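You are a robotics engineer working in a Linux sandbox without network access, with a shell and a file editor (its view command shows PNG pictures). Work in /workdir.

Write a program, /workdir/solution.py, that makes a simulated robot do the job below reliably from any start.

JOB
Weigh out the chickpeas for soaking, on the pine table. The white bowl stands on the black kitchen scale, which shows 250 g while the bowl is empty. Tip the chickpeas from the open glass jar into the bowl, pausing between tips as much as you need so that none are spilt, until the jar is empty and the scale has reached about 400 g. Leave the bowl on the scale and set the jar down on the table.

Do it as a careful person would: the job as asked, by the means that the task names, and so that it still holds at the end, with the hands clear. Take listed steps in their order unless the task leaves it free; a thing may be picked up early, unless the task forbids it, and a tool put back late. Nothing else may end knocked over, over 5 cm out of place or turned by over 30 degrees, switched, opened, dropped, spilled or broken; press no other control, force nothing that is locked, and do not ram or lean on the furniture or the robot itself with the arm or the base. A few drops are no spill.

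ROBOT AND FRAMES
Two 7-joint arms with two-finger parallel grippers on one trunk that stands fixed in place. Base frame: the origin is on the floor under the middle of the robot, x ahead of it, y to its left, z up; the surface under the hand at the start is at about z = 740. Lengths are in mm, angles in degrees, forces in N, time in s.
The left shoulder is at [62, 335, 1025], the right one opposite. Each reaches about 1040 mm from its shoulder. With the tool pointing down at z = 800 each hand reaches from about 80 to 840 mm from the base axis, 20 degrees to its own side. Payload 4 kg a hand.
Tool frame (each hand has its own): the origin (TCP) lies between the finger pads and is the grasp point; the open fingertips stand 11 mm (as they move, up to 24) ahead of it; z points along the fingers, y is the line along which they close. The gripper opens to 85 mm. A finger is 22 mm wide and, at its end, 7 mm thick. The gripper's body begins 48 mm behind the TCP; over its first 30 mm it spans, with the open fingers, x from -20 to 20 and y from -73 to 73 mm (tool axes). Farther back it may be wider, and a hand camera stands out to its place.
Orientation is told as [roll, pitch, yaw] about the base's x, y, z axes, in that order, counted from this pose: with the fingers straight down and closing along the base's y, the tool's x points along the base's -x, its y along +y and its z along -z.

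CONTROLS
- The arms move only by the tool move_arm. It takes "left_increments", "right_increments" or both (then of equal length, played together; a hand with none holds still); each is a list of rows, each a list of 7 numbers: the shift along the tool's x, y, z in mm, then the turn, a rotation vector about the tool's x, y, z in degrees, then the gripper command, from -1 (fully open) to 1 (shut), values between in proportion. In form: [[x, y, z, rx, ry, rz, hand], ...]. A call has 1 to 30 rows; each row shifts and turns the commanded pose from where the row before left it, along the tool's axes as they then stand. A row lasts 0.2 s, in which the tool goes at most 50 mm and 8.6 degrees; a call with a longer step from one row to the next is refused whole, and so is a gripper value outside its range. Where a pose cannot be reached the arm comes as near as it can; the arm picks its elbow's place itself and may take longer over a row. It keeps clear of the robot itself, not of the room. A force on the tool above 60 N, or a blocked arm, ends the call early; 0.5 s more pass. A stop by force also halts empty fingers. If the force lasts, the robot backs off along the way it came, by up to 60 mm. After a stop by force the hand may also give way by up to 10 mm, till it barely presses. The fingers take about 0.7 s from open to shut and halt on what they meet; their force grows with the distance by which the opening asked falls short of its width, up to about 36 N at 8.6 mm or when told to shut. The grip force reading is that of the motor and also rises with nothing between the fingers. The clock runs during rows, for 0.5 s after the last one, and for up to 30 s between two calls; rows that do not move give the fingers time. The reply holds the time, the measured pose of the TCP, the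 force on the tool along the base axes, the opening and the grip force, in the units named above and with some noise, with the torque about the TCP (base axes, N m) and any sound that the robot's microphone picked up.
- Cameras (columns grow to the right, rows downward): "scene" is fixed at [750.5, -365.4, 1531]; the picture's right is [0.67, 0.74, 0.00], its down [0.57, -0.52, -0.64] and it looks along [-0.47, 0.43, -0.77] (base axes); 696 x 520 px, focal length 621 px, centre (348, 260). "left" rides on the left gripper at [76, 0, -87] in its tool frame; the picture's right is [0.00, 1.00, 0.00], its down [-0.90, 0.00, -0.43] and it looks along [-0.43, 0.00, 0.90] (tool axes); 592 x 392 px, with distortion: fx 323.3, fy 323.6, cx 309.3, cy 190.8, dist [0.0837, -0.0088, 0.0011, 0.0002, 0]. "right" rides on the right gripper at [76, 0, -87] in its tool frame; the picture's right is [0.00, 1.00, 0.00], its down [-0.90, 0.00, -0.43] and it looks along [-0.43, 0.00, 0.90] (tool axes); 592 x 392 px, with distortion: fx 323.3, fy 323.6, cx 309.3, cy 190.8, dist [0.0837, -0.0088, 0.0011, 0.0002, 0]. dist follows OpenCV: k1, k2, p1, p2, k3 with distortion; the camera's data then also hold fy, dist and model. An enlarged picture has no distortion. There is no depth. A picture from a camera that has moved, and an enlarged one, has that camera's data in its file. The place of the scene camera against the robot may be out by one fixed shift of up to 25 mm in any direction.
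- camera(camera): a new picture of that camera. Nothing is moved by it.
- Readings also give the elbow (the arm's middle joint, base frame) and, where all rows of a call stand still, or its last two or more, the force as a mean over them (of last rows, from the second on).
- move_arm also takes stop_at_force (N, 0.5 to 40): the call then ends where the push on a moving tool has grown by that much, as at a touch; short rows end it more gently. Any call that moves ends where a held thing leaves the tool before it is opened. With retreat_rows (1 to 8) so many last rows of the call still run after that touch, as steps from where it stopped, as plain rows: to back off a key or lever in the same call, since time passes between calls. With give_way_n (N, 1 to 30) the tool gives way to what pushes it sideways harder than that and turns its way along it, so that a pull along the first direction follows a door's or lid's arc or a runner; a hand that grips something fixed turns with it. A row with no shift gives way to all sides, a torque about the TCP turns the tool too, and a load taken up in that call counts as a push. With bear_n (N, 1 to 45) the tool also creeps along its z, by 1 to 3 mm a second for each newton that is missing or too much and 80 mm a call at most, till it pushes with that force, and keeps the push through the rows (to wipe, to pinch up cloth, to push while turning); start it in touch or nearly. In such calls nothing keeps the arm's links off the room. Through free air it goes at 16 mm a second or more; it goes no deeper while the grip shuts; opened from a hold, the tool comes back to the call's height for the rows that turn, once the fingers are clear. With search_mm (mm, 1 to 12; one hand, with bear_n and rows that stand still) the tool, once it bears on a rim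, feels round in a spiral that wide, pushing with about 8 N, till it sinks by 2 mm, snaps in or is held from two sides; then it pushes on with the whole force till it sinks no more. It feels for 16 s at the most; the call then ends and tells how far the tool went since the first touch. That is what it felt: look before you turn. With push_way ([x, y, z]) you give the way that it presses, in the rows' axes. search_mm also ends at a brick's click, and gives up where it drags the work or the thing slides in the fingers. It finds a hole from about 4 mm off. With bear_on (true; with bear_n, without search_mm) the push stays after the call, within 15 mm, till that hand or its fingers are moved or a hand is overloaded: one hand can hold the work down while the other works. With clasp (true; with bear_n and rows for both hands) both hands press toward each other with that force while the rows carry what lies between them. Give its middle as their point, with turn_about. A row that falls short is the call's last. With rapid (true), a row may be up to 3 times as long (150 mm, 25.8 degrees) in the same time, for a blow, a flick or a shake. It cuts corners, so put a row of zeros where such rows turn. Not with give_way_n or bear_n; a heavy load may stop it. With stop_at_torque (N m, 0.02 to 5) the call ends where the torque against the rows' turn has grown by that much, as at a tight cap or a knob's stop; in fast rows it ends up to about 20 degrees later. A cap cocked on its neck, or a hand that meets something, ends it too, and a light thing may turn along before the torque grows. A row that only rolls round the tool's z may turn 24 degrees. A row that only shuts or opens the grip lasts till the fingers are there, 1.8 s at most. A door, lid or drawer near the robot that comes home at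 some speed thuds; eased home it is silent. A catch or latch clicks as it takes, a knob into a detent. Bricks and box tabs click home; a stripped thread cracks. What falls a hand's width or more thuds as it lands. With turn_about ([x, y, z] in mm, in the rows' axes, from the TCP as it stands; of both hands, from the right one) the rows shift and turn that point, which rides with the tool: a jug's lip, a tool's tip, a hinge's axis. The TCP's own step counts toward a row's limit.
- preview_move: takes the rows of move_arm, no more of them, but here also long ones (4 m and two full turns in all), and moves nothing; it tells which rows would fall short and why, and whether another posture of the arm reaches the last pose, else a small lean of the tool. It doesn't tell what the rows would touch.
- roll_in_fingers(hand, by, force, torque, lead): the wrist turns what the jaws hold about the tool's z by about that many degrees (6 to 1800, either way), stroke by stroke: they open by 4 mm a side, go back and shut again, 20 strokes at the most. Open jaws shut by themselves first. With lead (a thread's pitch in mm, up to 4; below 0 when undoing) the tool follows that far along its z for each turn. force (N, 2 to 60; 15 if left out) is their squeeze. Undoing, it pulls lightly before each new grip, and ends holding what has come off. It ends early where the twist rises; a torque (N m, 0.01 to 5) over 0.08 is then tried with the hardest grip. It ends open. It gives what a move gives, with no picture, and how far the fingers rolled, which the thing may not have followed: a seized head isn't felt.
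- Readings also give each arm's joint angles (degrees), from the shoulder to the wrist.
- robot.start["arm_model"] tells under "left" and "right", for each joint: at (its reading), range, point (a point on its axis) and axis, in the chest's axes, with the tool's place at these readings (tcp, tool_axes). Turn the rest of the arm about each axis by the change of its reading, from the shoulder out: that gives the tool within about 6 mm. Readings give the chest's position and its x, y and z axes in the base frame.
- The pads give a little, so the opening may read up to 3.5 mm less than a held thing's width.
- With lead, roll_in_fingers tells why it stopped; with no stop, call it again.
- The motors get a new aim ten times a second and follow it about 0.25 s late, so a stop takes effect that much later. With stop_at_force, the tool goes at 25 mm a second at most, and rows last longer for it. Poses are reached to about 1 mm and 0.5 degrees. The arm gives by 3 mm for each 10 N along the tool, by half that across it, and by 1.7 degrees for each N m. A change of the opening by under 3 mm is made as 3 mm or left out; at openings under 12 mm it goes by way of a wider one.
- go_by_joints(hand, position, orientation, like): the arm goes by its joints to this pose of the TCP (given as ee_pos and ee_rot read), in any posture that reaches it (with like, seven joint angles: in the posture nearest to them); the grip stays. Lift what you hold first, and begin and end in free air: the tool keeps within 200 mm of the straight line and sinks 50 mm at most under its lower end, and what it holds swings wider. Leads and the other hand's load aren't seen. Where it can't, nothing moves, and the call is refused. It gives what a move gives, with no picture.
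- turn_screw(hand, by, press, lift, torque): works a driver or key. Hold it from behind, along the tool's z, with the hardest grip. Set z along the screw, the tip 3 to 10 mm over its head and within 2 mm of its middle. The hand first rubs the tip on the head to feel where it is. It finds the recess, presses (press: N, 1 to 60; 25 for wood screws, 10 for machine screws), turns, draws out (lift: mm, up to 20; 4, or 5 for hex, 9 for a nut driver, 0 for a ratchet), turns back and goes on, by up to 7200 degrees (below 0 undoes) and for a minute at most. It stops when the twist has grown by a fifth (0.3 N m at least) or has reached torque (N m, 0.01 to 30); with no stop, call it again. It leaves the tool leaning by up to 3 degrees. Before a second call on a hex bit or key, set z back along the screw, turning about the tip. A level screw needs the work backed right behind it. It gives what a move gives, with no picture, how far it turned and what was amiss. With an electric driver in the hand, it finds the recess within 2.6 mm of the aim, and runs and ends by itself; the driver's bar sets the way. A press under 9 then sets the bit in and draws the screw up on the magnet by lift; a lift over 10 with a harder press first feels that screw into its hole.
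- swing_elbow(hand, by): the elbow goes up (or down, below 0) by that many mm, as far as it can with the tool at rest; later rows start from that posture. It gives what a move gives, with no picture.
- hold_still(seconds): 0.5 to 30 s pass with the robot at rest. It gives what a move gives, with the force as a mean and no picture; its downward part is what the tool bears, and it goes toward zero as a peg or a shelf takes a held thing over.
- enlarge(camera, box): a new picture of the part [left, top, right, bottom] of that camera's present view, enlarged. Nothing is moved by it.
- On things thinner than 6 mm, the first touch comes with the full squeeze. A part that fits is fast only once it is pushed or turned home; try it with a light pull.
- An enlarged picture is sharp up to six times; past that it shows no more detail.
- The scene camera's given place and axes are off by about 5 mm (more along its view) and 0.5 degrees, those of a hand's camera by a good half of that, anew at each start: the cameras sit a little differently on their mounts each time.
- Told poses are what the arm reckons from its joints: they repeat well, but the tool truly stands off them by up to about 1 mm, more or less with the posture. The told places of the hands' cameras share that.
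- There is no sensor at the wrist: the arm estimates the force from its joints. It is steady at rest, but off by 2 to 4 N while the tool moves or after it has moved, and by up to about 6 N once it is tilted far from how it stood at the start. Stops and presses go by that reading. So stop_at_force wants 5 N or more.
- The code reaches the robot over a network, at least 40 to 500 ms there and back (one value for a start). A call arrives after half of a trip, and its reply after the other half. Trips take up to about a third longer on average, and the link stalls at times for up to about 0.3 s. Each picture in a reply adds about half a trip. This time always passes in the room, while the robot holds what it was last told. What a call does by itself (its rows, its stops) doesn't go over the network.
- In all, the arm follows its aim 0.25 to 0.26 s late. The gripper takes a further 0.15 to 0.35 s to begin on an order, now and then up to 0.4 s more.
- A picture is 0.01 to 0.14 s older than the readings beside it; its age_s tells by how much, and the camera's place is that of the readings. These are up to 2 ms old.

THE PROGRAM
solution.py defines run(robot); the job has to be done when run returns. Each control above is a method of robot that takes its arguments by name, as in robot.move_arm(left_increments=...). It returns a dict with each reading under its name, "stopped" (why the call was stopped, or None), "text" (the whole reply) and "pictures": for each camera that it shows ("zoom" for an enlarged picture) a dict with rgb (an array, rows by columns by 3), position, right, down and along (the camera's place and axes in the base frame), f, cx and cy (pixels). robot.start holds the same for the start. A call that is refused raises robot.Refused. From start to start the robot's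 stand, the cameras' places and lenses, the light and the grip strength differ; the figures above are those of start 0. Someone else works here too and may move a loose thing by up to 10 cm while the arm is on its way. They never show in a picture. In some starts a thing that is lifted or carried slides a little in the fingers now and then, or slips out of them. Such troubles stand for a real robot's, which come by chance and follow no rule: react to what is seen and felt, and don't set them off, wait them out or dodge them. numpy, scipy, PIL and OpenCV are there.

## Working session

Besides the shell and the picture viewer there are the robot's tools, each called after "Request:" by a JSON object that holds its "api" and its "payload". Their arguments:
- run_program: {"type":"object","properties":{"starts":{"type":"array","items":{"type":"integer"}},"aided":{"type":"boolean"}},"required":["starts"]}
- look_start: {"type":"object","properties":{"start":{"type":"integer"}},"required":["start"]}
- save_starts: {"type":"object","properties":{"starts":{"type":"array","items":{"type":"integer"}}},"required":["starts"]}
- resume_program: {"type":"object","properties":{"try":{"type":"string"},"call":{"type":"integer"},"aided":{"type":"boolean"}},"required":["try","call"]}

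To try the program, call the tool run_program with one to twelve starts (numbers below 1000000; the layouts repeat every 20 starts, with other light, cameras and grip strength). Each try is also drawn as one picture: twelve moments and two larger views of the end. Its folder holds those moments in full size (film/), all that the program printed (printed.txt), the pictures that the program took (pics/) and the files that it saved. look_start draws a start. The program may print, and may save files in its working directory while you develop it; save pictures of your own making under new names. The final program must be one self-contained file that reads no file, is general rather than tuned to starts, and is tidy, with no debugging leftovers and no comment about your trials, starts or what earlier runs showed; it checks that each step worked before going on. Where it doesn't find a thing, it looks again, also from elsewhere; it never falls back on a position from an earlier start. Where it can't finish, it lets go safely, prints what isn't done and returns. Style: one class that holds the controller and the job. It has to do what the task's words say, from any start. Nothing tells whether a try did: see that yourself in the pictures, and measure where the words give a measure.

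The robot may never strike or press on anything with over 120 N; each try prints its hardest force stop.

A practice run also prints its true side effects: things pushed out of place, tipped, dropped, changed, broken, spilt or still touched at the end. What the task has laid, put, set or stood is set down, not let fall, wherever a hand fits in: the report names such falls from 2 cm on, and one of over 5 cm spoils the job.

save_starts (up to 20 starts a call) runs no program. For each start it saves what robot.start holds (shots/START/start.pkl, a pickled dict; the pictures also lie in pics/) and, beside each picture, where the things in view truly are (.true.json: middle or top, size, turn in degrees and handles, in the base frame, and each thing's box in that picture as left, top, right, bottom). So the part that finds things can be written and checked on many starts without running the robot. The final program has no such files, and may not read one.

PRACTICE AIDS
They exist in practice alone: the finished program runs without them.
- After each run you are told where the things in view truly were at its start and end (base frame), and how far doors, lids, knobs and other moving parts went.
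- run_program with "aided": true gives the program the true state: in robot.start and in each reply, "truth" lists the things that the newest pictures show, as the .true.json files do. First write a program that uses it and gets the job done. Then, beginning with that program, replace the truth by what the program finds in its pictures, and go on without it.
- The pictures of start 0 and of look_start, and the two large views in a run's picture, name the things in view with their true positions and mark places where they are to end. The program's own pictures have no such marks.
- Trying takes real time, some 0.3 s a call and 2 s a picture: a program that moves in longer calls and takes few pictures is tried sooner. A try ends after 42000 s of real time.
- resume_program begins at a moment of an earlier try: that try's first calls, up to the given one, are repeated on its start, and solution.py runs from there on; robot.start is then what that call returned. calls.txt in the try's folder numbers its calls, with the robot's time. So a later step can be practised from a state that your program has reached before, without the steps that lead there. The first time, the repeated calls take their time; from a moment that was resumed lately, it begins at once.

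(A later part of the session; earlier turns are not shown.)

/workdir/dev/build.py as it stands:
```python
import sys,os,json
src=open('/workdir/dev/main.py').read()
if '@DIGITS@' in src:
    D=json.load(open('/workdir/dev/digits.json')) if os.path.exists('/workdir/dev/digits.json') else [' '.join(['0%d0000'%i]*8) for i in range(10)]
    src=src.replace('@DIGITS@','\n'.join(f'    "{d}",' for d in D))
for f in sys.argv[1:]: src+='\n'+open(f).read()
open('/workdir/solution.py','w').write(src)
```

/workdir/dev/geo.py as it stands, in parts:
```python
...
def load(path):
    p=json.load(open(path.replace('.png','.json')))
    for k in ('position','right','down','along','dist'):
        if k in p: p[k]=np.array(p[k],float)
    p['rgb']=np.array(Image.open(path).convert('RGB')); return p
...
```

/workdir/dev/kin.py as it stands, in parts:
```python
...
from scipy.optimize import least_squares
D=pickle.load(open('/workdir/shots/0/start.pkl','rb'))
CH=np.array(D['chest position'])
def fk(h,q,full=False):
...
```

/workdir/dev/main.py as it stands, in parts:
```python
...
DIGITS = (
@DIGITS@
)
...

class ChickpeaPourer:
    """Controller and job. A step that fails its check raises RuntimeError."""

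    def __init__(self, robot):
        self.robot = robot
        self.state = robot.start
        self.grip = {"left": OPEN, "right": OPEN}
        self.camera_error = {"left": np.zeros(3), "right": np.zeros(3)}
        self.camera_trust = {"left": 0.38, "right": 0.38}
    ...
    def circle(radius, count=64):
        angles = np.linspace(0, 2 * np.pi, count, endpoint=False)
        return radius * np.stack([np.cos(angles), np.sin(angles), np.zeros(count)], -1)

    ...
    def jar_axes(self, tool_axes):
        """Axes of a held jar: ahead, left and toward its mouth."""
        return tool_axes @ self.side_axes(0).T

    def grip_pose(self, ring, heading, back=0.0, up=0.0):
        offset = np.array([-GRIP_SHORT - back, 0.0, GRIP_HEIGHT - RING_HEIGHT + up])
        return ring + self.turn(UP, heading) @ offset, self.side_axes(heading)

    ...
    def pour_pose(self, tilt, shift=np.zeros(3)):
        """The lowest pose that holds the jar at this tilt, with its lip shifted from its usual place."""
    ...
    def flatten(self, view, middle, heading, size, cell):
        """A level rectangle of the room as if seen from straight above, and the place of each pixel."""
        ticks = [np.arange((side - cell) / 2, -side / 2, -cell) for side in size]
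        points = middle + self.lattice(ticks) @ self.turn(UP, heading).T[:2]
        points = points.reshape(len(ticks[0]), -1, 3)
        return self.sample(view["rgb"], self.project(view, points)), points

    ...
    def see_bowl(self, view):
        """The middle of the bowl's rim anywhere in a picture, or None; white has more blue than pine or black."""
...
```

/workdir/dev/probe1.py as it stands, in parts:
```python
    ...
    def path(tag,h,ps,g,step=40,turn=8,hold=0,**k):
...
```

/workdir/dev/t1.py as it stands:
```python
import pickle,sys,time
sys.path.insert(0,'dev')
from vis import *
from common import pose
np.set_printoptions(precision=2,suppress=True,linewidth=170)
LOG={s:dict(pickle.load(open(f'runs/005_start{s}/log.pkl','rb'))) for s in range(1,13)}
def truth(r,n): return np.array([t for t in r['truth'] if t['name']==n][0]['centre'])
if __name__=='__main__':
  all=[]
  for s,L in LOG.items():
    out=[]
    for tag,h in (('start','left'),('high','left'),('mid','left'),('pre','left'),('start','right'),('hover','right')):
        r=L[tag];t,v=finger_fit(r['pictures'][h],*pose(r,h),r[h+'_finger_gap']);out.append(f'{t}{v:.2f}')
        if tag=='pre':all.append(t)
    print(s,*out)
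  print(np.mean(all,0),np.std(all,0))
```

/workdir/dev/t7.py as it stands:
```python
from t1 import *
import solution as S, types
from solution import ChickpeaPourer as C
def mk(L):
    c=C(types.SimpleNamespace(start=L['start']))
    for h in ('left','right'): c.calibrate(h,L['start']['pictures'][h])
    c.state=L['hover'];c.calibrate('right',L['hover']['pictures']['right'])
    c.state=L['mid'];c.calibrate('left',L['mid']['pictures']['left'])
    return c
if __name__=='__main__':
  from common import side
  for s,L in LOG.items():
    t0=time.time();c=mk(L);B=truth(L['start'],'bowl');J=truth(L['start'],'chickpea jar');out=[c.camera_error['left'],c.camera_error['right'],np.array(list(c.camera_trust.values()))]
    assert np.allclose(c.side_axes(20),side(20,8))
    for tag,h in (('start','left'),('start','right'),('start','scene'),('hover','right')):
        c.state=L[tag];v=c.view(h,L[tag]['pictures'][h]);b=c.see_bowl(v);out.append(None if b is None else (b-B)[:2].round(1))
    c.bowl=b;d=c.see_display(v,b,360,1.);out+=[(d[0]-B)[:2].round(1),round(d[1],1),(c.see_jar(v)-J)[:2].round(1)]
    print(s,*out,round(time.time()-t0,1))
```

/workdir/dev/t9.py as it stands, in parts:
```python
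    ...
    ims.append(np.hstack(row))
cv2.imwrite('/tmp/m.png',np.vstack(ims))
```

```bash
cd /workdir; cut -c1-210 runs/012_start2/dbg.txt | head -90
```

```text
0 calibrate ({'left': array([-1.6,  0.4,  1.5]), 'right': array([0., 0., 0.])}, {'left': 0.5226457715034485, 'right': 0.38}) cpu 0.1
0 calibrate ({'left': array([-1.6,  0.4,  1.5]), 'right': array([0., 0., 0.])}, {'left': 0.5226457715034485, 'right': 0.38}) cpu 0.0
1 see_bowl [543.2  94.  805. ] cpu 0.1
2   move_arm 2.2 None [443.3, 120.6, 1078.2] [6, 20, -33, 79, 11, 84, 142] F [0.0, -0.5, -0.4] gap 85.2 jar [530.0, -110.0, 804.0] 0 []
3 calibrate ({'left': array([-1.6,  0.4,  1.5]), 'right': array([ 4.6,  1.5, -7.8])}, {'left': 0.5226457715034485, 'right': 0.43718087673187256}) cpu 0.1
4 see_bowl [543.2  98.1 805. ] cpu 0.2
5 see_jar [ 527.5 -112.6  852.3] cpu 0.3
6 see_display (array([437.8,  98.6, 758. ]), np.float64(0.0)) cpu 0.0
7 see_display (array([437.5,  99.2, 758. ]), np.float64(0.0)) cpu 0.0
7 read_scale None cpu 0.1
8   go_by_joints 12.9 None [392.5, -112.9, 997.6] [78, 46, -12, 107, -87, -89, 28] F [0.1, -2.2, 1.6] gap 85.2 jar [530.0, -110.0, 804.0] 0 []
9 see_jar [ 527.6 -112.6  852.3] cpu 0.3
10   preview every row is in reach
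10 choose_grip 0 cpu 0.0
11   move_arm 14.2 None [392.7, -112.0, 995.7] [78, 47, -12, 107, -86, -89, 27] F [0.1, -1.5, 1.6] gap 85.2 jar [530.0, -110.0, 804.0] 0 []
12   move_arm 16.4 None [402.6, -112.1, 867.7] [78, 64, -10, 104, -83, -90, 14] F [1.2, -1.4, 0.8] gap 85.2 jar [530.0, -110.0, 804.0] 0 []
13 calibrate ({'left': array([-1.8,  0. ,  1.1]), 'right': array([ 4.6,  1.5, -7.8])}, {'left': 0.530143141746521, 'right': 0.43718087673187256}) cpu 0.0
13 fit_ring (array([ 528.4, -112.4,  852.7]), 0.66, (20, 14, 14)) cpu 0.2
14 see_jar [ 527.6 -112.6  852.3] cpu 0.2
15   move_arm 18.8 None [433.3, -113.0, 807.3] [76, 72, -7, 100, -79, -87, 10] F [0.3, -1.8, 1.2] gap 85.2 jar [530.0, -110.0, 804.0] 0 []
16 fit_ring (array([ 525.6, -112.1,  852.7]), 0.46, (4, 4, 0)) cpu 0.0
17 see_jar [ 527.4 -112.8  852.7] cpu 0.2
18   move_arm 20.7 None [480.3, -112.1, 797.0] [72, 73, -4, 97, -75, -83, 11] F [-0.1, -2.2, 1.4] gap 85.2 jar [530.0, -110.0, 804.0] 0 []
19 fit_ring (array([ 525.9, -111.9,  852.7]), 0.36, (4, 4, 0)) cpu 0.0
20   move_arm 21.7 None [470.6, -111.4, 797.9] [73, 73, -5, 98, -76, -84, 10] F [0.6, -1.5, 1.1] gap 85.2 jar [530.0, -110.0, 804.0] 0 []
21   move_arm 24.3 None [470.7, -112.8, 997.2] [72, 47, -7, 105, -80, -81, 29] F [1.3, -1.4, 1.1] gap 85.2 jar [530.0, -110.0, 804.0] 0 []
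21 approach None cpu 1.1
22 see_jar [ 527.6 -112.5  852.7] cpu 0.3
23   preview every row is in reach
23 choose_grip 0 cpu 0.0
24   move_arm 26.3 None [392.7, -112.7, 997.3] [79, 46, -11, 107, -87, -89, 27] F [1.5, -2.3, 1.3] gap 85.2 jar [530.0, -110.0, 804.0] 0 []
25   move_arm 28.5 None [402.3, -111.5, 867.3] [80, 63, -8, 104, -84, -88, 14] F [1.7, -2.6, 2.2] gap 85.2 jar [530.0, -110.0, 804.0] 0 []
26 calibrate ({'left': array([-1.8,  0. ,  1.1]), 'right': array([ 4.6,  1.5, -7.8])}, {'left': 0.530143141746521, 'right': 0.43718087673187256}) cpu 0.1
26 fit_ring (array([ 528.1, -112.2,  852.9]), 0.64, (20, 14, 14)) cpu 0.2
27 see_jar [ 527.5 -112.8  852.7] cpu 0.2
28   move_arm 30.9 None [433.9, -112.2, 807.9] [77, 72, -6, 100, -80, -86, 10] F [-0.9, -1.5, 0.8] gap 85.2 jar [530.0, -110.0, 804.0] 0 []
29 fit_ring (array([ 525.6, -112.2,  852.9]), 0.45, (4, 4, 0)) cpu 0.0
30 see_jar [ 527.4 -112.8  852.9] cpu 0.2
31   move_arm 33.0 None [480.2, -112.8, 797.5] [73, 73, -4, 97, -75, -83, 10] F [0.5, -1.4, 2.3] gap 85.2 jar [530.0, -110.0, 804.0] 0 []
32 fit_ring (array([ 523.4, -113.5,  852.9]), 0.35, (4, 4, 0)) cpu 0.0
33   move_arm 34.0 None [470.2, -113.2, 797.8] [74, 73, -4, 98, -76, -83, 10] F [1.0, -1.0, 2.3] gap 85.2 jar [530.0, -110.0, 804.0] 0 []
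34   move_arm 36.5 None [469.9, -112.8, 997.0] [73, 47, -6, 105, -80, -81, 29] F [0.7, -1.7, 1.4] gap 85.2 jar [530.0, -110.0, 804.0] 0 []
34 approach None cpu 1.3
35 see_jar [ 527.6 -112.5  852.9] cpu 0.2
36   preview every row is in reach
36 choose_grip 0 cpu 0.0
37   move_arm 38.4 None [392.7, -112.2, 998.2] [80, 46, -9, 107, -88, -87, 28] F [0.8, -0.9, 1.2] gap 85.2 jar [530.0, -110.0, 804.0] 0 []
38   move_arm 40.6 None [402.8, -113.4, 867.4] [80, 64, -7, 104, -84, -87, 13] F [0.4, -0.6, 2.0] gap 85.2 jar [530.0, -110.0, 804.0] 0 []
39 calibrate ({'left': array([-1.8,  0. ,  1.1]), 'right': array([ 4.6,  1.5, -7.8])}, {'left': 0.530143141746521, 'right': 0.43718087673187256}) cpu 0.1
39 fit_ring (array([ 527.6, -112.2,  853. ]), 0.64, (20, 14, 14)) cpu 0.2
40 see_jar [ 527.4 -112.8  852.9] cpu 0.2
41   move_arm 43.0 None [432.1, -111.6, 807.4] [78, 71, -5, 100, -80, -85, 9] F [1.4, -0.6, 2.4] gap 85.2 jar [530.0, -110.0, 804.0] 0 []
42 fit_ring (array([ 524.4, -112.2,  853. ]), 0.43, (4, 4, 0)) cpu 0.0
43 see_jar [ 527.2 -112.8  853. ] cpu 0.2
44   move_arm 44.9 None [479.2, -111.7, 797.5] [74, 73, -3, 97, -76, -82, 11] F [0.8, -0.7, 0.7] gap 85.2 jar [530.0, -110.0, 804.0] 0 []
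45 fit_ring (array([ 523.6, -113.2,  853. ]), 0.35, (4, 4, 0)) cpu 0.0
46   move_arm 45.9 None [469.5, -112.5, 798.1] [74, 73, -3, 98, -77, -83, 10] F [0.6, -1.2, 0.6] gap 85.2 jar [530.0, -110.0, 804.0] 0 []
47   move_arm 48.6 None [468.9, -112.3, 998.0] [74, 46, -4, 105, -81, -79, 29] F [0.8, -1.0, 0.5] gap 85.2 jar [530.0, -110.0, 804.0] 0 []
47 approach None cpu 1.1
48 see_jar [ 527.6 -112.5  853. ] cpu 0.3
49   preview every row is in reach
49 choose_grip 0 cpu 0.0
50   move_arm 50.6 None [392.6, -112.6, 998.0] [81, 46, -8, 107, -88, -87, 28] F [1.2, -1.9, 1.2] gap 85.2 jar [530.0, -110.0, 804.0] 0 []
51   move_arm 52.8 None [402.7, -112.2, 867.1] [81, 63, -6, 104, -85, -86, 13] F [0.9, -1.4, 2.1] gap 85.2 jar [530.0, -110.0, 804.0] 0 []
52 calibrate ({'left': array([-1.8,  0. ,  1.1]), 'right': array([ 4.6,  1.5, -7.8])}, {'left': 0.530143141746521, 'right': 0.43718087673187256}) cpu 0.1
52 fit_ring (array([ 527.6, -112.2,  853. ]), 0.65, (20, 14, 14)) cpu 0.2
53 see_jar [ 527.4 -112.9  853. ] cpu 0.2
54   move_arm 55.2 None [432.5, -112.3, 808.1] [78, 72, -4, 100, -81, -85, 9] F [-0.7, -0.7, 2.3] gap 85.2 jar [530.0, -110.0, 804.0] 0 []
55 fit_ring (array([ 524.1, -112.2,  853. ]), 0.43, (4, 4, 0)) cpu 0.0
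56 see_jar [ 527.4 -112.9  853. ] cpu 0.2
57   move_arm 57.2 None [479.6, -112.3, 797.7] [74, 73, -2, 98, -76, -81, 10] F [0.6, -1.0, 1.1] gap 85.2 jar [530.0, -110.0, 804.0] 0 []
58 fit_ring (array([ 523.1, -113.2,  853. ]), 0.33, (4, 4, 0)) cpu 0.0
59   move_arm 58.3 None [469.1, -112.4, 797.4] [75, 73, -2, 98, -77, -82, 10] F [-0.1, -1.2, 1.3] gap 85.2 jar [530.0, -110.0, 804.0] 0 []
60   move_arm 61.1 None [469.5, -112.2, 997.3] [74, 46, -4, 106, -81, -79, 29] F [-0.3, -2.0, 1.2] gap 85.2 jar [530.0, -110.0, 804.0] 0 []
60 approach None cpu 1.2
61 see_jar [ 527.5 -112.5  853. ] cpu 0.2
62   preview every row is in reach
62 choose_grip 0 cpu 0.0
63   move_arm 63.0 None [392.6, -113.1, 998.5] [82, 46, -7, 107, -89, -86, 28] F [1.8, -1.8, 1.3] gap 85.2 jar [530.0, -110.0, 804.0] 0 []
64   move_arm 65.2 None [403.3, -112.0, 867.1] [82, 63, -4, 104, -85, -85, 13] F [0.2, -3.2, 0.4] gap 85.2 jar [530.0, -110.0, 804.0] 0 []
65 calibrate ({'left': array([-1.8,  0. ,  1.1]), 'right': array([ 4.6,  1.5, -7.8])}, {'left': 0.530143141746521, 'right': 0.43718087673187256}) cpu 0.1
65 fit_ring (array([ 528.2, -112.5,  852.7]), 0.65, (20, 14, 14)) cpu 0.2
66 see_jar [ 527.2 -112.9  853. ] cpu 0.2
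67   move_arm 67.7 None [433.2, -113.2, 807.7] [79, 71, -3, 99, -81, -84, 9] F [0.5, -1.5, 0.9] gap 85.2 jar [530.0, -110.0, 804.0] 0 []
68 fit_ring (array([ 525.2, -112.2,  852.7]), 0.46, (4, 4, 0)) cpu 0.0
69 see_jar [ 527.4 -112.8  852.7] cpu 0.3
70   move_arm 69.7 None [480.2, -112.4, 797.0] [75, 73, 0, 98, -77, -80, 10] F [0.4, -1.8, 1.9] gap 85.2 jar [530.0, -110.0, 804.0] 0 []
71 fit_ring (array([ 526. , -112. ,  852.7]), 0.4, (4, 4, 0)) cpu 0.0
72 see_jar [ 527.5 -112.8  852.7] cpu 0.2
73   move_arm 73.0 None [521.3, -111.9, 798.0] [72, 73, 2, 95, -73, -76, 11] F [0.2, -1.6, 1.8] gap 85.2 jar [530.0, -110.0, 804.0] 0 []
```

```bash
cd /workdir; grep "check_hold\|fit_ring" runs/012_start2/dbg.txt | tail -44 | head -8 | cut -c1-150; echo; grep -v "see_\|fit_ring" runs/012_start12/dbg.txt | cut -c1-200 | tail -48
```

```text
76 fit_ring (array([ 528.5, -111.6,  852.2]), 0.55, (4, 2, 8)) cpu 0.0
76 check_hold (array([55.1, -0. , -0.7]), None) cpu 0.1
78 fit_ring (array([ 528.7, -111.9,  862.9]), 0.55, (4, 2, 8)) cpu 0.0
78 check_hold (array([54.8, -0.2, -0.6]), None) cpu 0.1
83 fit_ring (array([555. , -44.8, 862.6]), 0.51, (4, 2, 8)) cpu 0.1
83 check_hold (array([54.9,  0.1, -0.9]), 0) cpu 0.1
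85 fit_ring (array([551.6,   0.9, 863.5]), 0.51, (4, 2, 8)) cpu 0.1
85 check_hold (array([54.8, -0.3, -1.1]), 40) cpu 0.1

29   preview every row is in reach
30   move_arm 31.9 None [557.1, -100.0, 807.1] [66, 82, -6, 58, -96, -92, 40] F [0.8, -0.6, -6.7] gap 79.2 jar [561.0, -98.0, 814.0] 0 []
31 check_hold (array([55.1,  0.2, -3.1]), 0) cpu 0.0
32   move_arm 36.0 None [556.9, -88.9, 824.5] [61, 66, -10, 80, -92, -76, -4] F [0.6, -0.3, -5.2] gap 79.2 jar [561.0, -83.0, 829.0] 40 []
33 check_hold (array([54.7,  0. , -3.1]), 40) cpu 0.0
34   move_arm 39.6 None [554.3, -63.5, 852.4] [55, 54, -11, 103, -74, -65, -50] F [1.6, 0.4, -5.9] gap 79.2 jar [558.0, -56.0, 852.0] 75 []
35 check_hold (array([54.6,  0. , -3.1]), 75) cpu 0.1
36   move_arm 42.5 None [552.1, -39.2, 861.7] [48, 53, -13, 117, -53, -69, -88] F [0.9, 1.5, -5.9] gap 79.2 jar [556.0, -32.0, 859.0] 100 []
37 check_hold (array([55.2,  0.2, -3.4]), 100) cpu 0.1
38   move_arm 47.5 None [576.0, -35.4, 874.8] [44, 52, -14, 116, -49, -69, -91] F [1.2, 1.1, -5.5] gap 79.2 jar [581.0, -28.0, 870.0] 103 []
39 check_hold (array([56.4, -0.7, -4.3]), 104) cpu 0.0
40   move_arm 52.2 None [576.6, -32.1, 871.2] [42, 53, -14, 118, -45, -70, -97] F [1.7, 0.1, -5.0] gap 79.2 jar [582.0, -25.0, 866.0] 107 []
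41 check_hold (array([56.8, -0.2, -3.4]), 108) cpu 0.1
42   move_arm 56.9 None [575.6, -28.7, 871.8] [42, 54, -15, 120, -42, -73, -102] F [1.0, 0.4, -4.1] gap 78.8 jar [579.0, -21.0, 867.0] 112 []
43 check_hold (array([56.7, -0.1, -5.1]), 112) cpu 0.0
44   move_arm 61.7 None [576.9, -23.1, 874.4] [40, 54, -15, 121, -38, -76, -107] F [1.3, 0.9, -4.7] gap 78.8 jar [580.0, -16.0, 870.0] 116 []
45 check_hold (array([56.9,  0. , -4.9]), 116) cpu 0.1
46   move_arm 66.5 None [576.0, -19.0, 878.9] [38, 55, -16, 123, -36, -78, -111] F [1.9, 1.3, -4.1] gap 78.8 jar [579.0, -12.0, 873.0] 120 []
47 check_hold (array([56.5, -0.1, -4.9]), 120) cpu 0.1
48   move_arm 71.2 None [575.3, -13.7, 881.2] [36, 56, -17, 124, -33, -82, -116] F [1.2, 0.9, -3.8] gap 78.8 jar [579.0, -7.0, 875.0] 124 []
49 check_hold (array([56.7,  0.2, -4.9]), 124) cpu 0.1
50   move_arm 76.0 None [574.9, -8.1, 884.4] [35, 56, -18, 126, -30, -85, -119] F [0.6, 1.4, -4.0] gap 78.8 jar [578.0, -2.0, 878.0] 128 []
51 check_hold (array([56.7,  0.2, -5.1]), 128) cpu 0.0
52   move_arm 80.7 None [575.1, -2.8, 886.8] [33, 58, -18, 127, -28, -88, -124] F [0.9, 1.0, -5.1] gap 78.8 jar [579.0, 3.0, 880.0] 132 []
53 check_hold (array([56.8,  0.2, -4.4]), 132) cpu 0.0
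54   move_arm 85.4 None [573.3, 3.7, 888.6] [32, 59, -18, 128, -25, -92, -128] F [2.3, 0.6, -4.6] gap 78.8 jar [577.0, 9.0, 881.0] 136 []
55 check_hold (array([56.6, -0.3, -4.9]), 136) cpu 0.0
56   move_arm 90.2 None [574.0, 8.3, 890.4] [30, 60, -20, 129, -22, -95, -131] F [0.8, 0.5, -4.5] gap 78.8 jar [577.0, 13.0, 883.0] 140 []
57 check_hold (array([56.7,  0. , -4.9]), 140) cpu 0.1
58   move_arm 94.9 None [573.5, 14.4, 892.4] [28, 62, -20, 130, -20, -98, -134] F [1.4, 0.7, -2.7] gap 78.8 jar [577.0, 19.0, 884.0] 144 []
59 check_hold (array([56.7,  0. , -4.9]), 144) cpu 0.1
60   move_arm 99.7 None [572.0, 19.5, 897.6] [27, 63, -20, 131, -18, -101, -137] F [2.2, 0.6, -5.1] gap 78.8 jar [576.0, 23.0, 889.0] 148 []
61 check_hold (array([57.1, -0.1, -5.2]), 148) cpu 0.0
62   move_arm 104.4 None [554.7, -40.8, 861.7] [44, 54, -19, 117, -52, -72, -86] F [2.5, 0.9, -2.1] gap 78.8 jar [558.0, -33.0, 859.0] 100 []
63 check_hold (array([56.2,  0.3, -4.8]), 100) cpu 0.1
64   move_arm 109.0 None [557.2, -83.1, 839.0] [57, 62, -14, 87, -87, -75, -15] F [1.2, -0.3, -3.9] gap 78.8 jar [561.0, -75.0, 843.0] 50 []
65 check_hold (array([56.3,  0.2, -4.6]), 50) cpu 0.1
66   move_arm 113.6 None [558.9, -99.1, 804.9] [65, 82, -8, 57, -94, -93, 40] F [1.0, -0.4, -5.0] gap 78.8 jar [563.0, -97.0, 814.0] 0 []
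67 check_hold (array([56.6,  0.4, -4.4]), None) cpu 0.0
68   move_arm 116.7 None [525.1, -159.6, 805.6] [69, 74, -5, 85, -73, -80, 21] F [1.0, 0.6, -4.2] gap 78.8 jar [529.0, -160.0, 815.0] 0 []
69 check_hold (array([56.5,  0. , -4.6]), None) cpu 0.0
70   move_arm 119.2 stopped in row 9 (left hand): the force on the tool changed by as much as was asked; the commanded pose now lies on the row's line, as far along as the tool got [525.8, -160.3, 795
71   move_arm 121.4 None [525.8, -160.3, 795.0] [69, 75, -5, 84, -73, -80, 21] F [2.4, 0.6, -1.3] gap 85.0 jar [530.0, -161.0, 804.0] 0 []
72   move_arm 124.0 None [436.1, -160.2, 795.2] [76, 75, -8, 89, -80, -87, 18] F [3.5, 0.3, -3.4] gap 85.0 jar [530.0, -161.0, 804.0] 0 []
73 jar_looks_empty True cpu 0.0
74   move_arm 125.3 None [405.6, -160.6, 794.5] [79, 75, -10, 89, -82, -89, 17] F [0.6, 1.2, -2.4] gap 85.0 jar [530.0, -161.0, 804.0] 0 []
75   move_arm 128.1 None [405.1, -159.3, 996.5] [77, 50, -13, 97, -86, -89, 34] F [1.5, 1.0, -1.7] gap 85.0 jar [530.0, -161.0, 804.0] 0 []
77 read_scale None cpu 0.1
```

```bash
cd /workdir; cat > dev/t11.py <<'E'
from t7 import *
import kin
print(kin.D['arm_model']['left']['range'])
for q in ([35,54,-2,137,-22,-84,-127],[26,56,-11,138,-19,-91,-124],[49,50,2,133,-39,-70,-108],[-6,80,-53,145,-5,-113,-82],[61,50,8,121,-62,-56,-72]):
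    P,A,pts=kin.fk('left',q,True);print(q[3],np.linalg.norm(P-310*A[:,2]-[62,335,1025]),P-310*A[:,2],pts[5],pts[1])
L=LOG[1];c=mk(L)
for by in (150,50):
  c.bowl=np.array([548,by,805.]);c.display=(np.array([444,by,758.]),0.)
  c.jar=np.array([530,-60,852.3]);P,A=c.grip_pose(c.jar,0);c.held=A.T@(c.jar-P)
  def lipz(t,sh=np.zeros(3)):
    P,A=c.pour_pose(t,sh);j=P+A@c.held+c.jar_points@c.jar_axes(A).T
    return j[-32:,2].min()-805, j[:,2].min()-740, np.linalg.norm(P-310*A[:,2]-[62,335,1025])
  for hd in (95,105,115,125):
    for spin in (12,18,24):
        S.POUR_SPIN=spin;c.pour_heading=hd
        X=np.array([[lipz(t,sh) for sh in c.circle(24,8)] for t in (100,112,124,136,148)])
        print(by,hd,spin,'wrist',X[...,2].min(1).round(0),'lipmax',X[...,0].max(1).round(0),'foot',[int(lipz(t)[1]) for t in (0,20,40)],'wrist0',(lambda P,A:(P-310*A[:,2]).round(0))(*c.pour_pose(0)))
E
python3 dev/t11.py
```

```text
[[-175.0, 175.0], [-126.0, 126.0], [-175.0, 175.0], [2.0, 145.0], [-175.0, 175.0], [-117.0, 117.0], [-175.0, 175.0]]
137 287.8389644776327 [283.9 162.2 963.9] [284.5 162.3 963.8] [  63.   334.5 1024.6]
138 280.7776451859123 [283.4 175.  960.2] [284.  175.1 960.1] [  62.2  335.  1024.6]
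133 311.47397778838865 [265.5 103.3 981. ] [266.  103.5 980.9] [  64.   333.7 1024.6]
145 237.03677574407874 [250.9 209.3 956.5] [251.4 209.4 956.2] [  59.3  335.5 1024.6]
121 377.84575384367986 [271.4  23.  985.4] [271.9  23.3 985.3] [  64.6  332.8 1024.6]Traceback (most recent call last):
  File "/workdir/dev/t11.py", line 6, in <module>
    L=LOG[1];c=mk(L)
               ~~^^^
  File "/workdir/dev/t7.py", line 6, in mk
    for h in ('left','right'): c.calibrate(h,L['start']['pictures'][h])
                               ~~~~~~~~~~~^^^^^^^^^^^^^^^^^^^^^^^^^^^^^
  File "/workdir/solution.py", line 600, in g
    self.robot.log(self.robot.n,name,o,'cpu %.1f'%(_t.process_time()-t0)); return out
    ^^^^^^^^^^^^^^
AttributeError: 'types.SimpleNamespace' object has no attribute 'log'
```

```bash
cd /workdir; python3 dev/build.py; python3 dev/t11.py | tail -24; ls runs/012_start12/pics | tail -8; ls runs/012_start12/film
```

```text
150 95 12 wrist [293. 281. 270. 259. 254.] lipmax [36. 24. 12. 13. 23.] foot [10, 10, 27] wrist0 [262. -84. 850.]
150 95 18 wrist [288. 269. 252. 239. 235.] lipmax [31. 20. 10. 10. 19.] foot [10, 10, 20] wrist0 [ 273. -114.  850.]
150 95 24 wrist [285. 261. 240. 226. 222.] lipmax [26. 15. 10. 10. 15.] foot [10, 10, 12] wrist0 [ 288. -144.  850.]
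150 105 12 wrist [342. 325. 310. 297. 288.] lipmax [36. 24. 12. 13. 23.] foot [10, 10, 27] wrist0 [ 307. -130.  850.]
150 105 18 wrist [334. 311. 290. 272. 262.] lipmax [31. 20. 10. 10. 19.] foot [10, 10, 20] wrist0 [ 323. -158.  850.]
150 105 24 wrist [330. 301. 273. 252. 241.] lipmax [26. 15. 10. 10. 15.] foot [10, 10, 12] wrist0 [ 343. -184.  850.]
150 115 12 wrist [394. 375. 358. 342. 331.] lipmax [36. 24. 12. 13. 23.] foot [28, 10, 27] wrist0 [ 359. -167.  868.]
150 115 18 wrist [385. 359. 336. 315. 302.] lipmax [31. 20. 10. 10. 19.] foot [28, 10, 20] wrist0 [ 380. -192.  868.]
150 115 24 wrist [379. 346. 316. 291. 275.] lipmax [26. 15. 10. 10. 15.] foot [28, 10, 12] wrist0 [ 404. -215.  868.]
150 125 12 wrist [446. 426. 409. 392. 378.] lipmax [36. 24. 12. 13. 23.] foot [28, 11, 27] wrist0 [ 417. -195.  868.]
150 125 18 wrist [436. 409. 385. 364. 348.] lipmax [31. 20. 10. 10. 19.] foot [28, 11, 20] wrist0 [ 442. -216.  868.]
150 125 24 wrist [428. 395. 363. 337. 319.] lipmax [26. 15. 10. 10. 15.] foot [28, 11, 12] wrist0 [ 469. -235.  868.]
50 95 12 wrist [376. 360. 345. 330. 321.] lipmax [36. 24. 12. 13. 23.] foot [10, 10, 27] wrist0 [ 262. -184.  850.]
50 95 18 wrist [370. 347. 325. 308. 297.] lipmax [31. 20. 10. 10. 19.] foot [10, 10, 20] wrist0 [ 273. -214.  850.]
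50 95 24 wrist [366. 337. 310. 289. 277.] lipmax [26. 15. 10. 10. 15.] foot [10, 10, 12] wrist0 [ 288. -244.  850.]
50 105 12 wrist [427. 408. 391. 375. 363.] lipmax [36. 24. 12. 13. 23.] foot [10, 10, 27] wrist0 [ 307. -230.  850.]
50 105 18 wrist [419. 394. 370. 349. 335.] lipmax [31. 20. 10. 10. 19.] foot [10, 10, 20] wrist0 [ 323. -258.  850.]
50 105 24 wrist [414. 382. 352. 326. 310.] lipmax [26. 15. 10. 10. 15.] foot [10, 10, 12] wrist0 [ 343. -284.  850.]
50 115 12 wrist [480. 460. 442. 425. 412.] lipmax [36. 24. 12. 13. 23.] foot [28, 10, 27] wrist0 [ 359. -267.  868.]
50 115 18 wrist [470. 443. 419. 397. 381.] lipmax [31. 20. 10. 10. 19.] foot [28, 10, 20] wrist0 [ 380. -292.  868.]
50 115 24 wrist [463. 430. 398. 371. 352.] lipmax [26. 15. 10. 10. 15.] foot [28, 10, 12] wrist0 [ 404. -315.  868.]
50 125 12 wrist [532. 511. 493. 476. 460.] lipmax [36. 24. 12. 13. 23.] foot [28, 11, 27] wrist0 [ 417. -295.  868.]
50 125 18 wrist [521. 495. 470. 448. 431.] lipmax [31. 20. 10. 10. 19.] foot [28, 11, 20] wrist0 [ 442. -316.  868.]
50 125 24 wrist [513. 479. 448. 420. 401.] lipmax [26. 15. 10. 10. 15.] foot [28, 11, 12] wrist0 [ 469. -335.  868.]
082_left.json
082_left.png
087_left.json
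087_left.png
091_right.json
091_right.png
092_zoom.json
092_zoom.png
00_0s.png
01_13s.png
02_24s.png
03_32s.png
04_47s.png
05_57s.png
06_76s.png
07_85s.png
08_104s.png
09_114s.png
10_128s.png
11_128s.png
```

View /workdir/runs/012_start12/film.png

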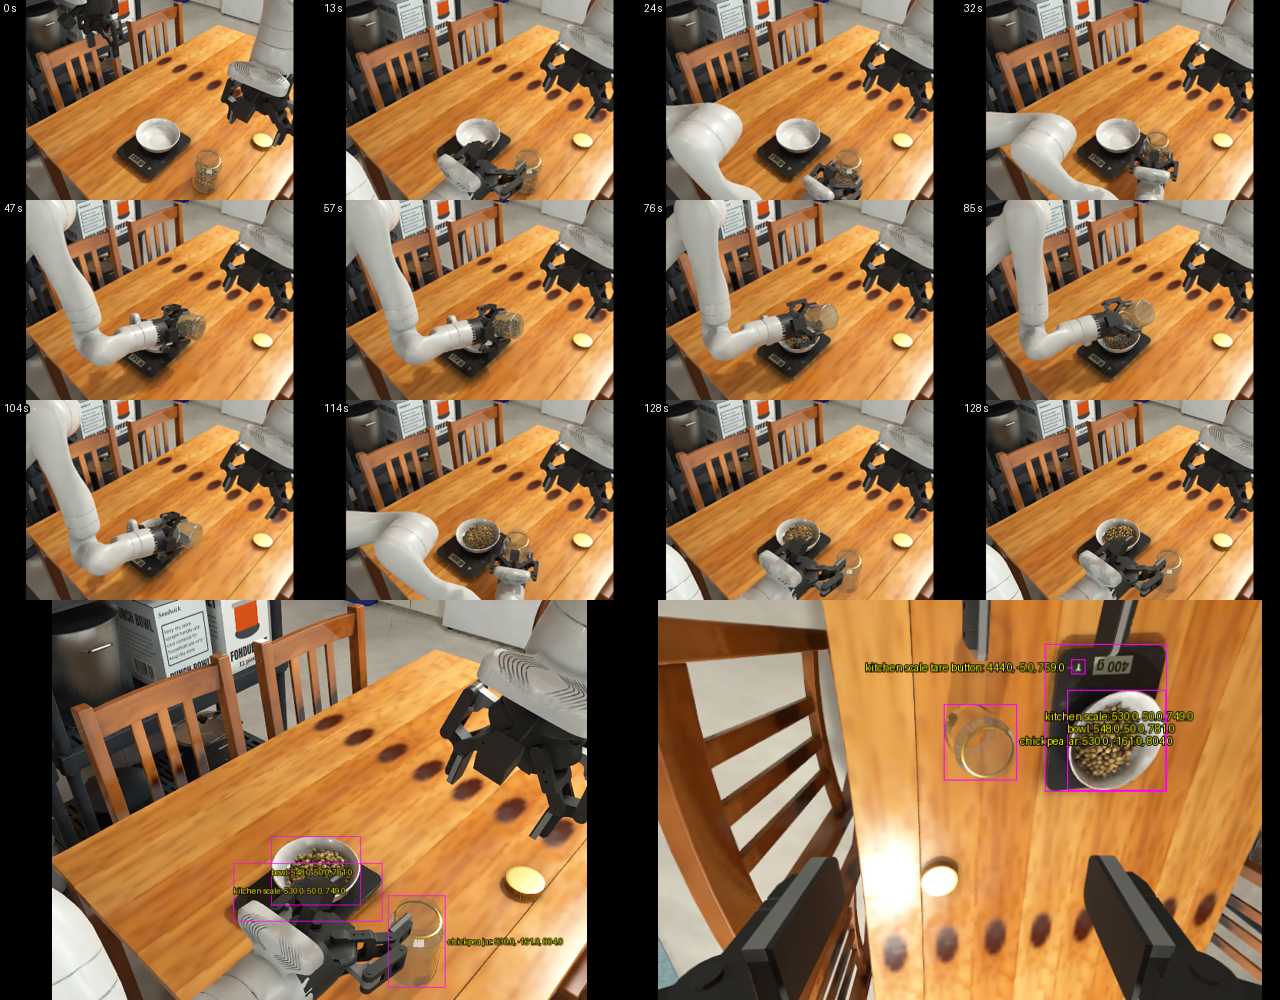

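```bash
cd /workdir; cat > dev/heapview.py <<'E'
import sys,glob,types,numpy as np,cv2,pickle
sys.path.insert(0,'dev');sys.path.insert(0,'.')
from geo import load
import importlib.util
src=open('dev/main.py').read().replace('@DIGITS@','');M={};exec(src,M)
c=M['ChickpeaPourer'](types.SimpleNamespace(start=pickle.load(open('shots/0/start.pkl','rb'))))
ims=[]
for d in sys.argv[1:]:
    v=load(sorted(glob.glob(d+'/pics/*right.png'))[-1]);B=c.see_bowl(v)
    im,_=c.flatten(v,B-[0,0,10],0,(180,180),0.6)
    l=cv2.imread(sorted(glob.glob(d+'/pics/*left.png'))[-1])
    ims.append(np.hstack([im[...,::-1],cv2.resize(l[40:340,:450],(450,300))]))
while len(ims)%2: ims.append(ims[0]*0)
cv2.imwrite('/tmp/m.png',np.vstack([np.hstack(ims[i:i+2]) for i in range(0,len(ims),2)]))
E
python3 dev/heapview.py runs/012_start12 runs/012_start2 runs/005_start10 runs/005_start12
```

```text
(no output)
```

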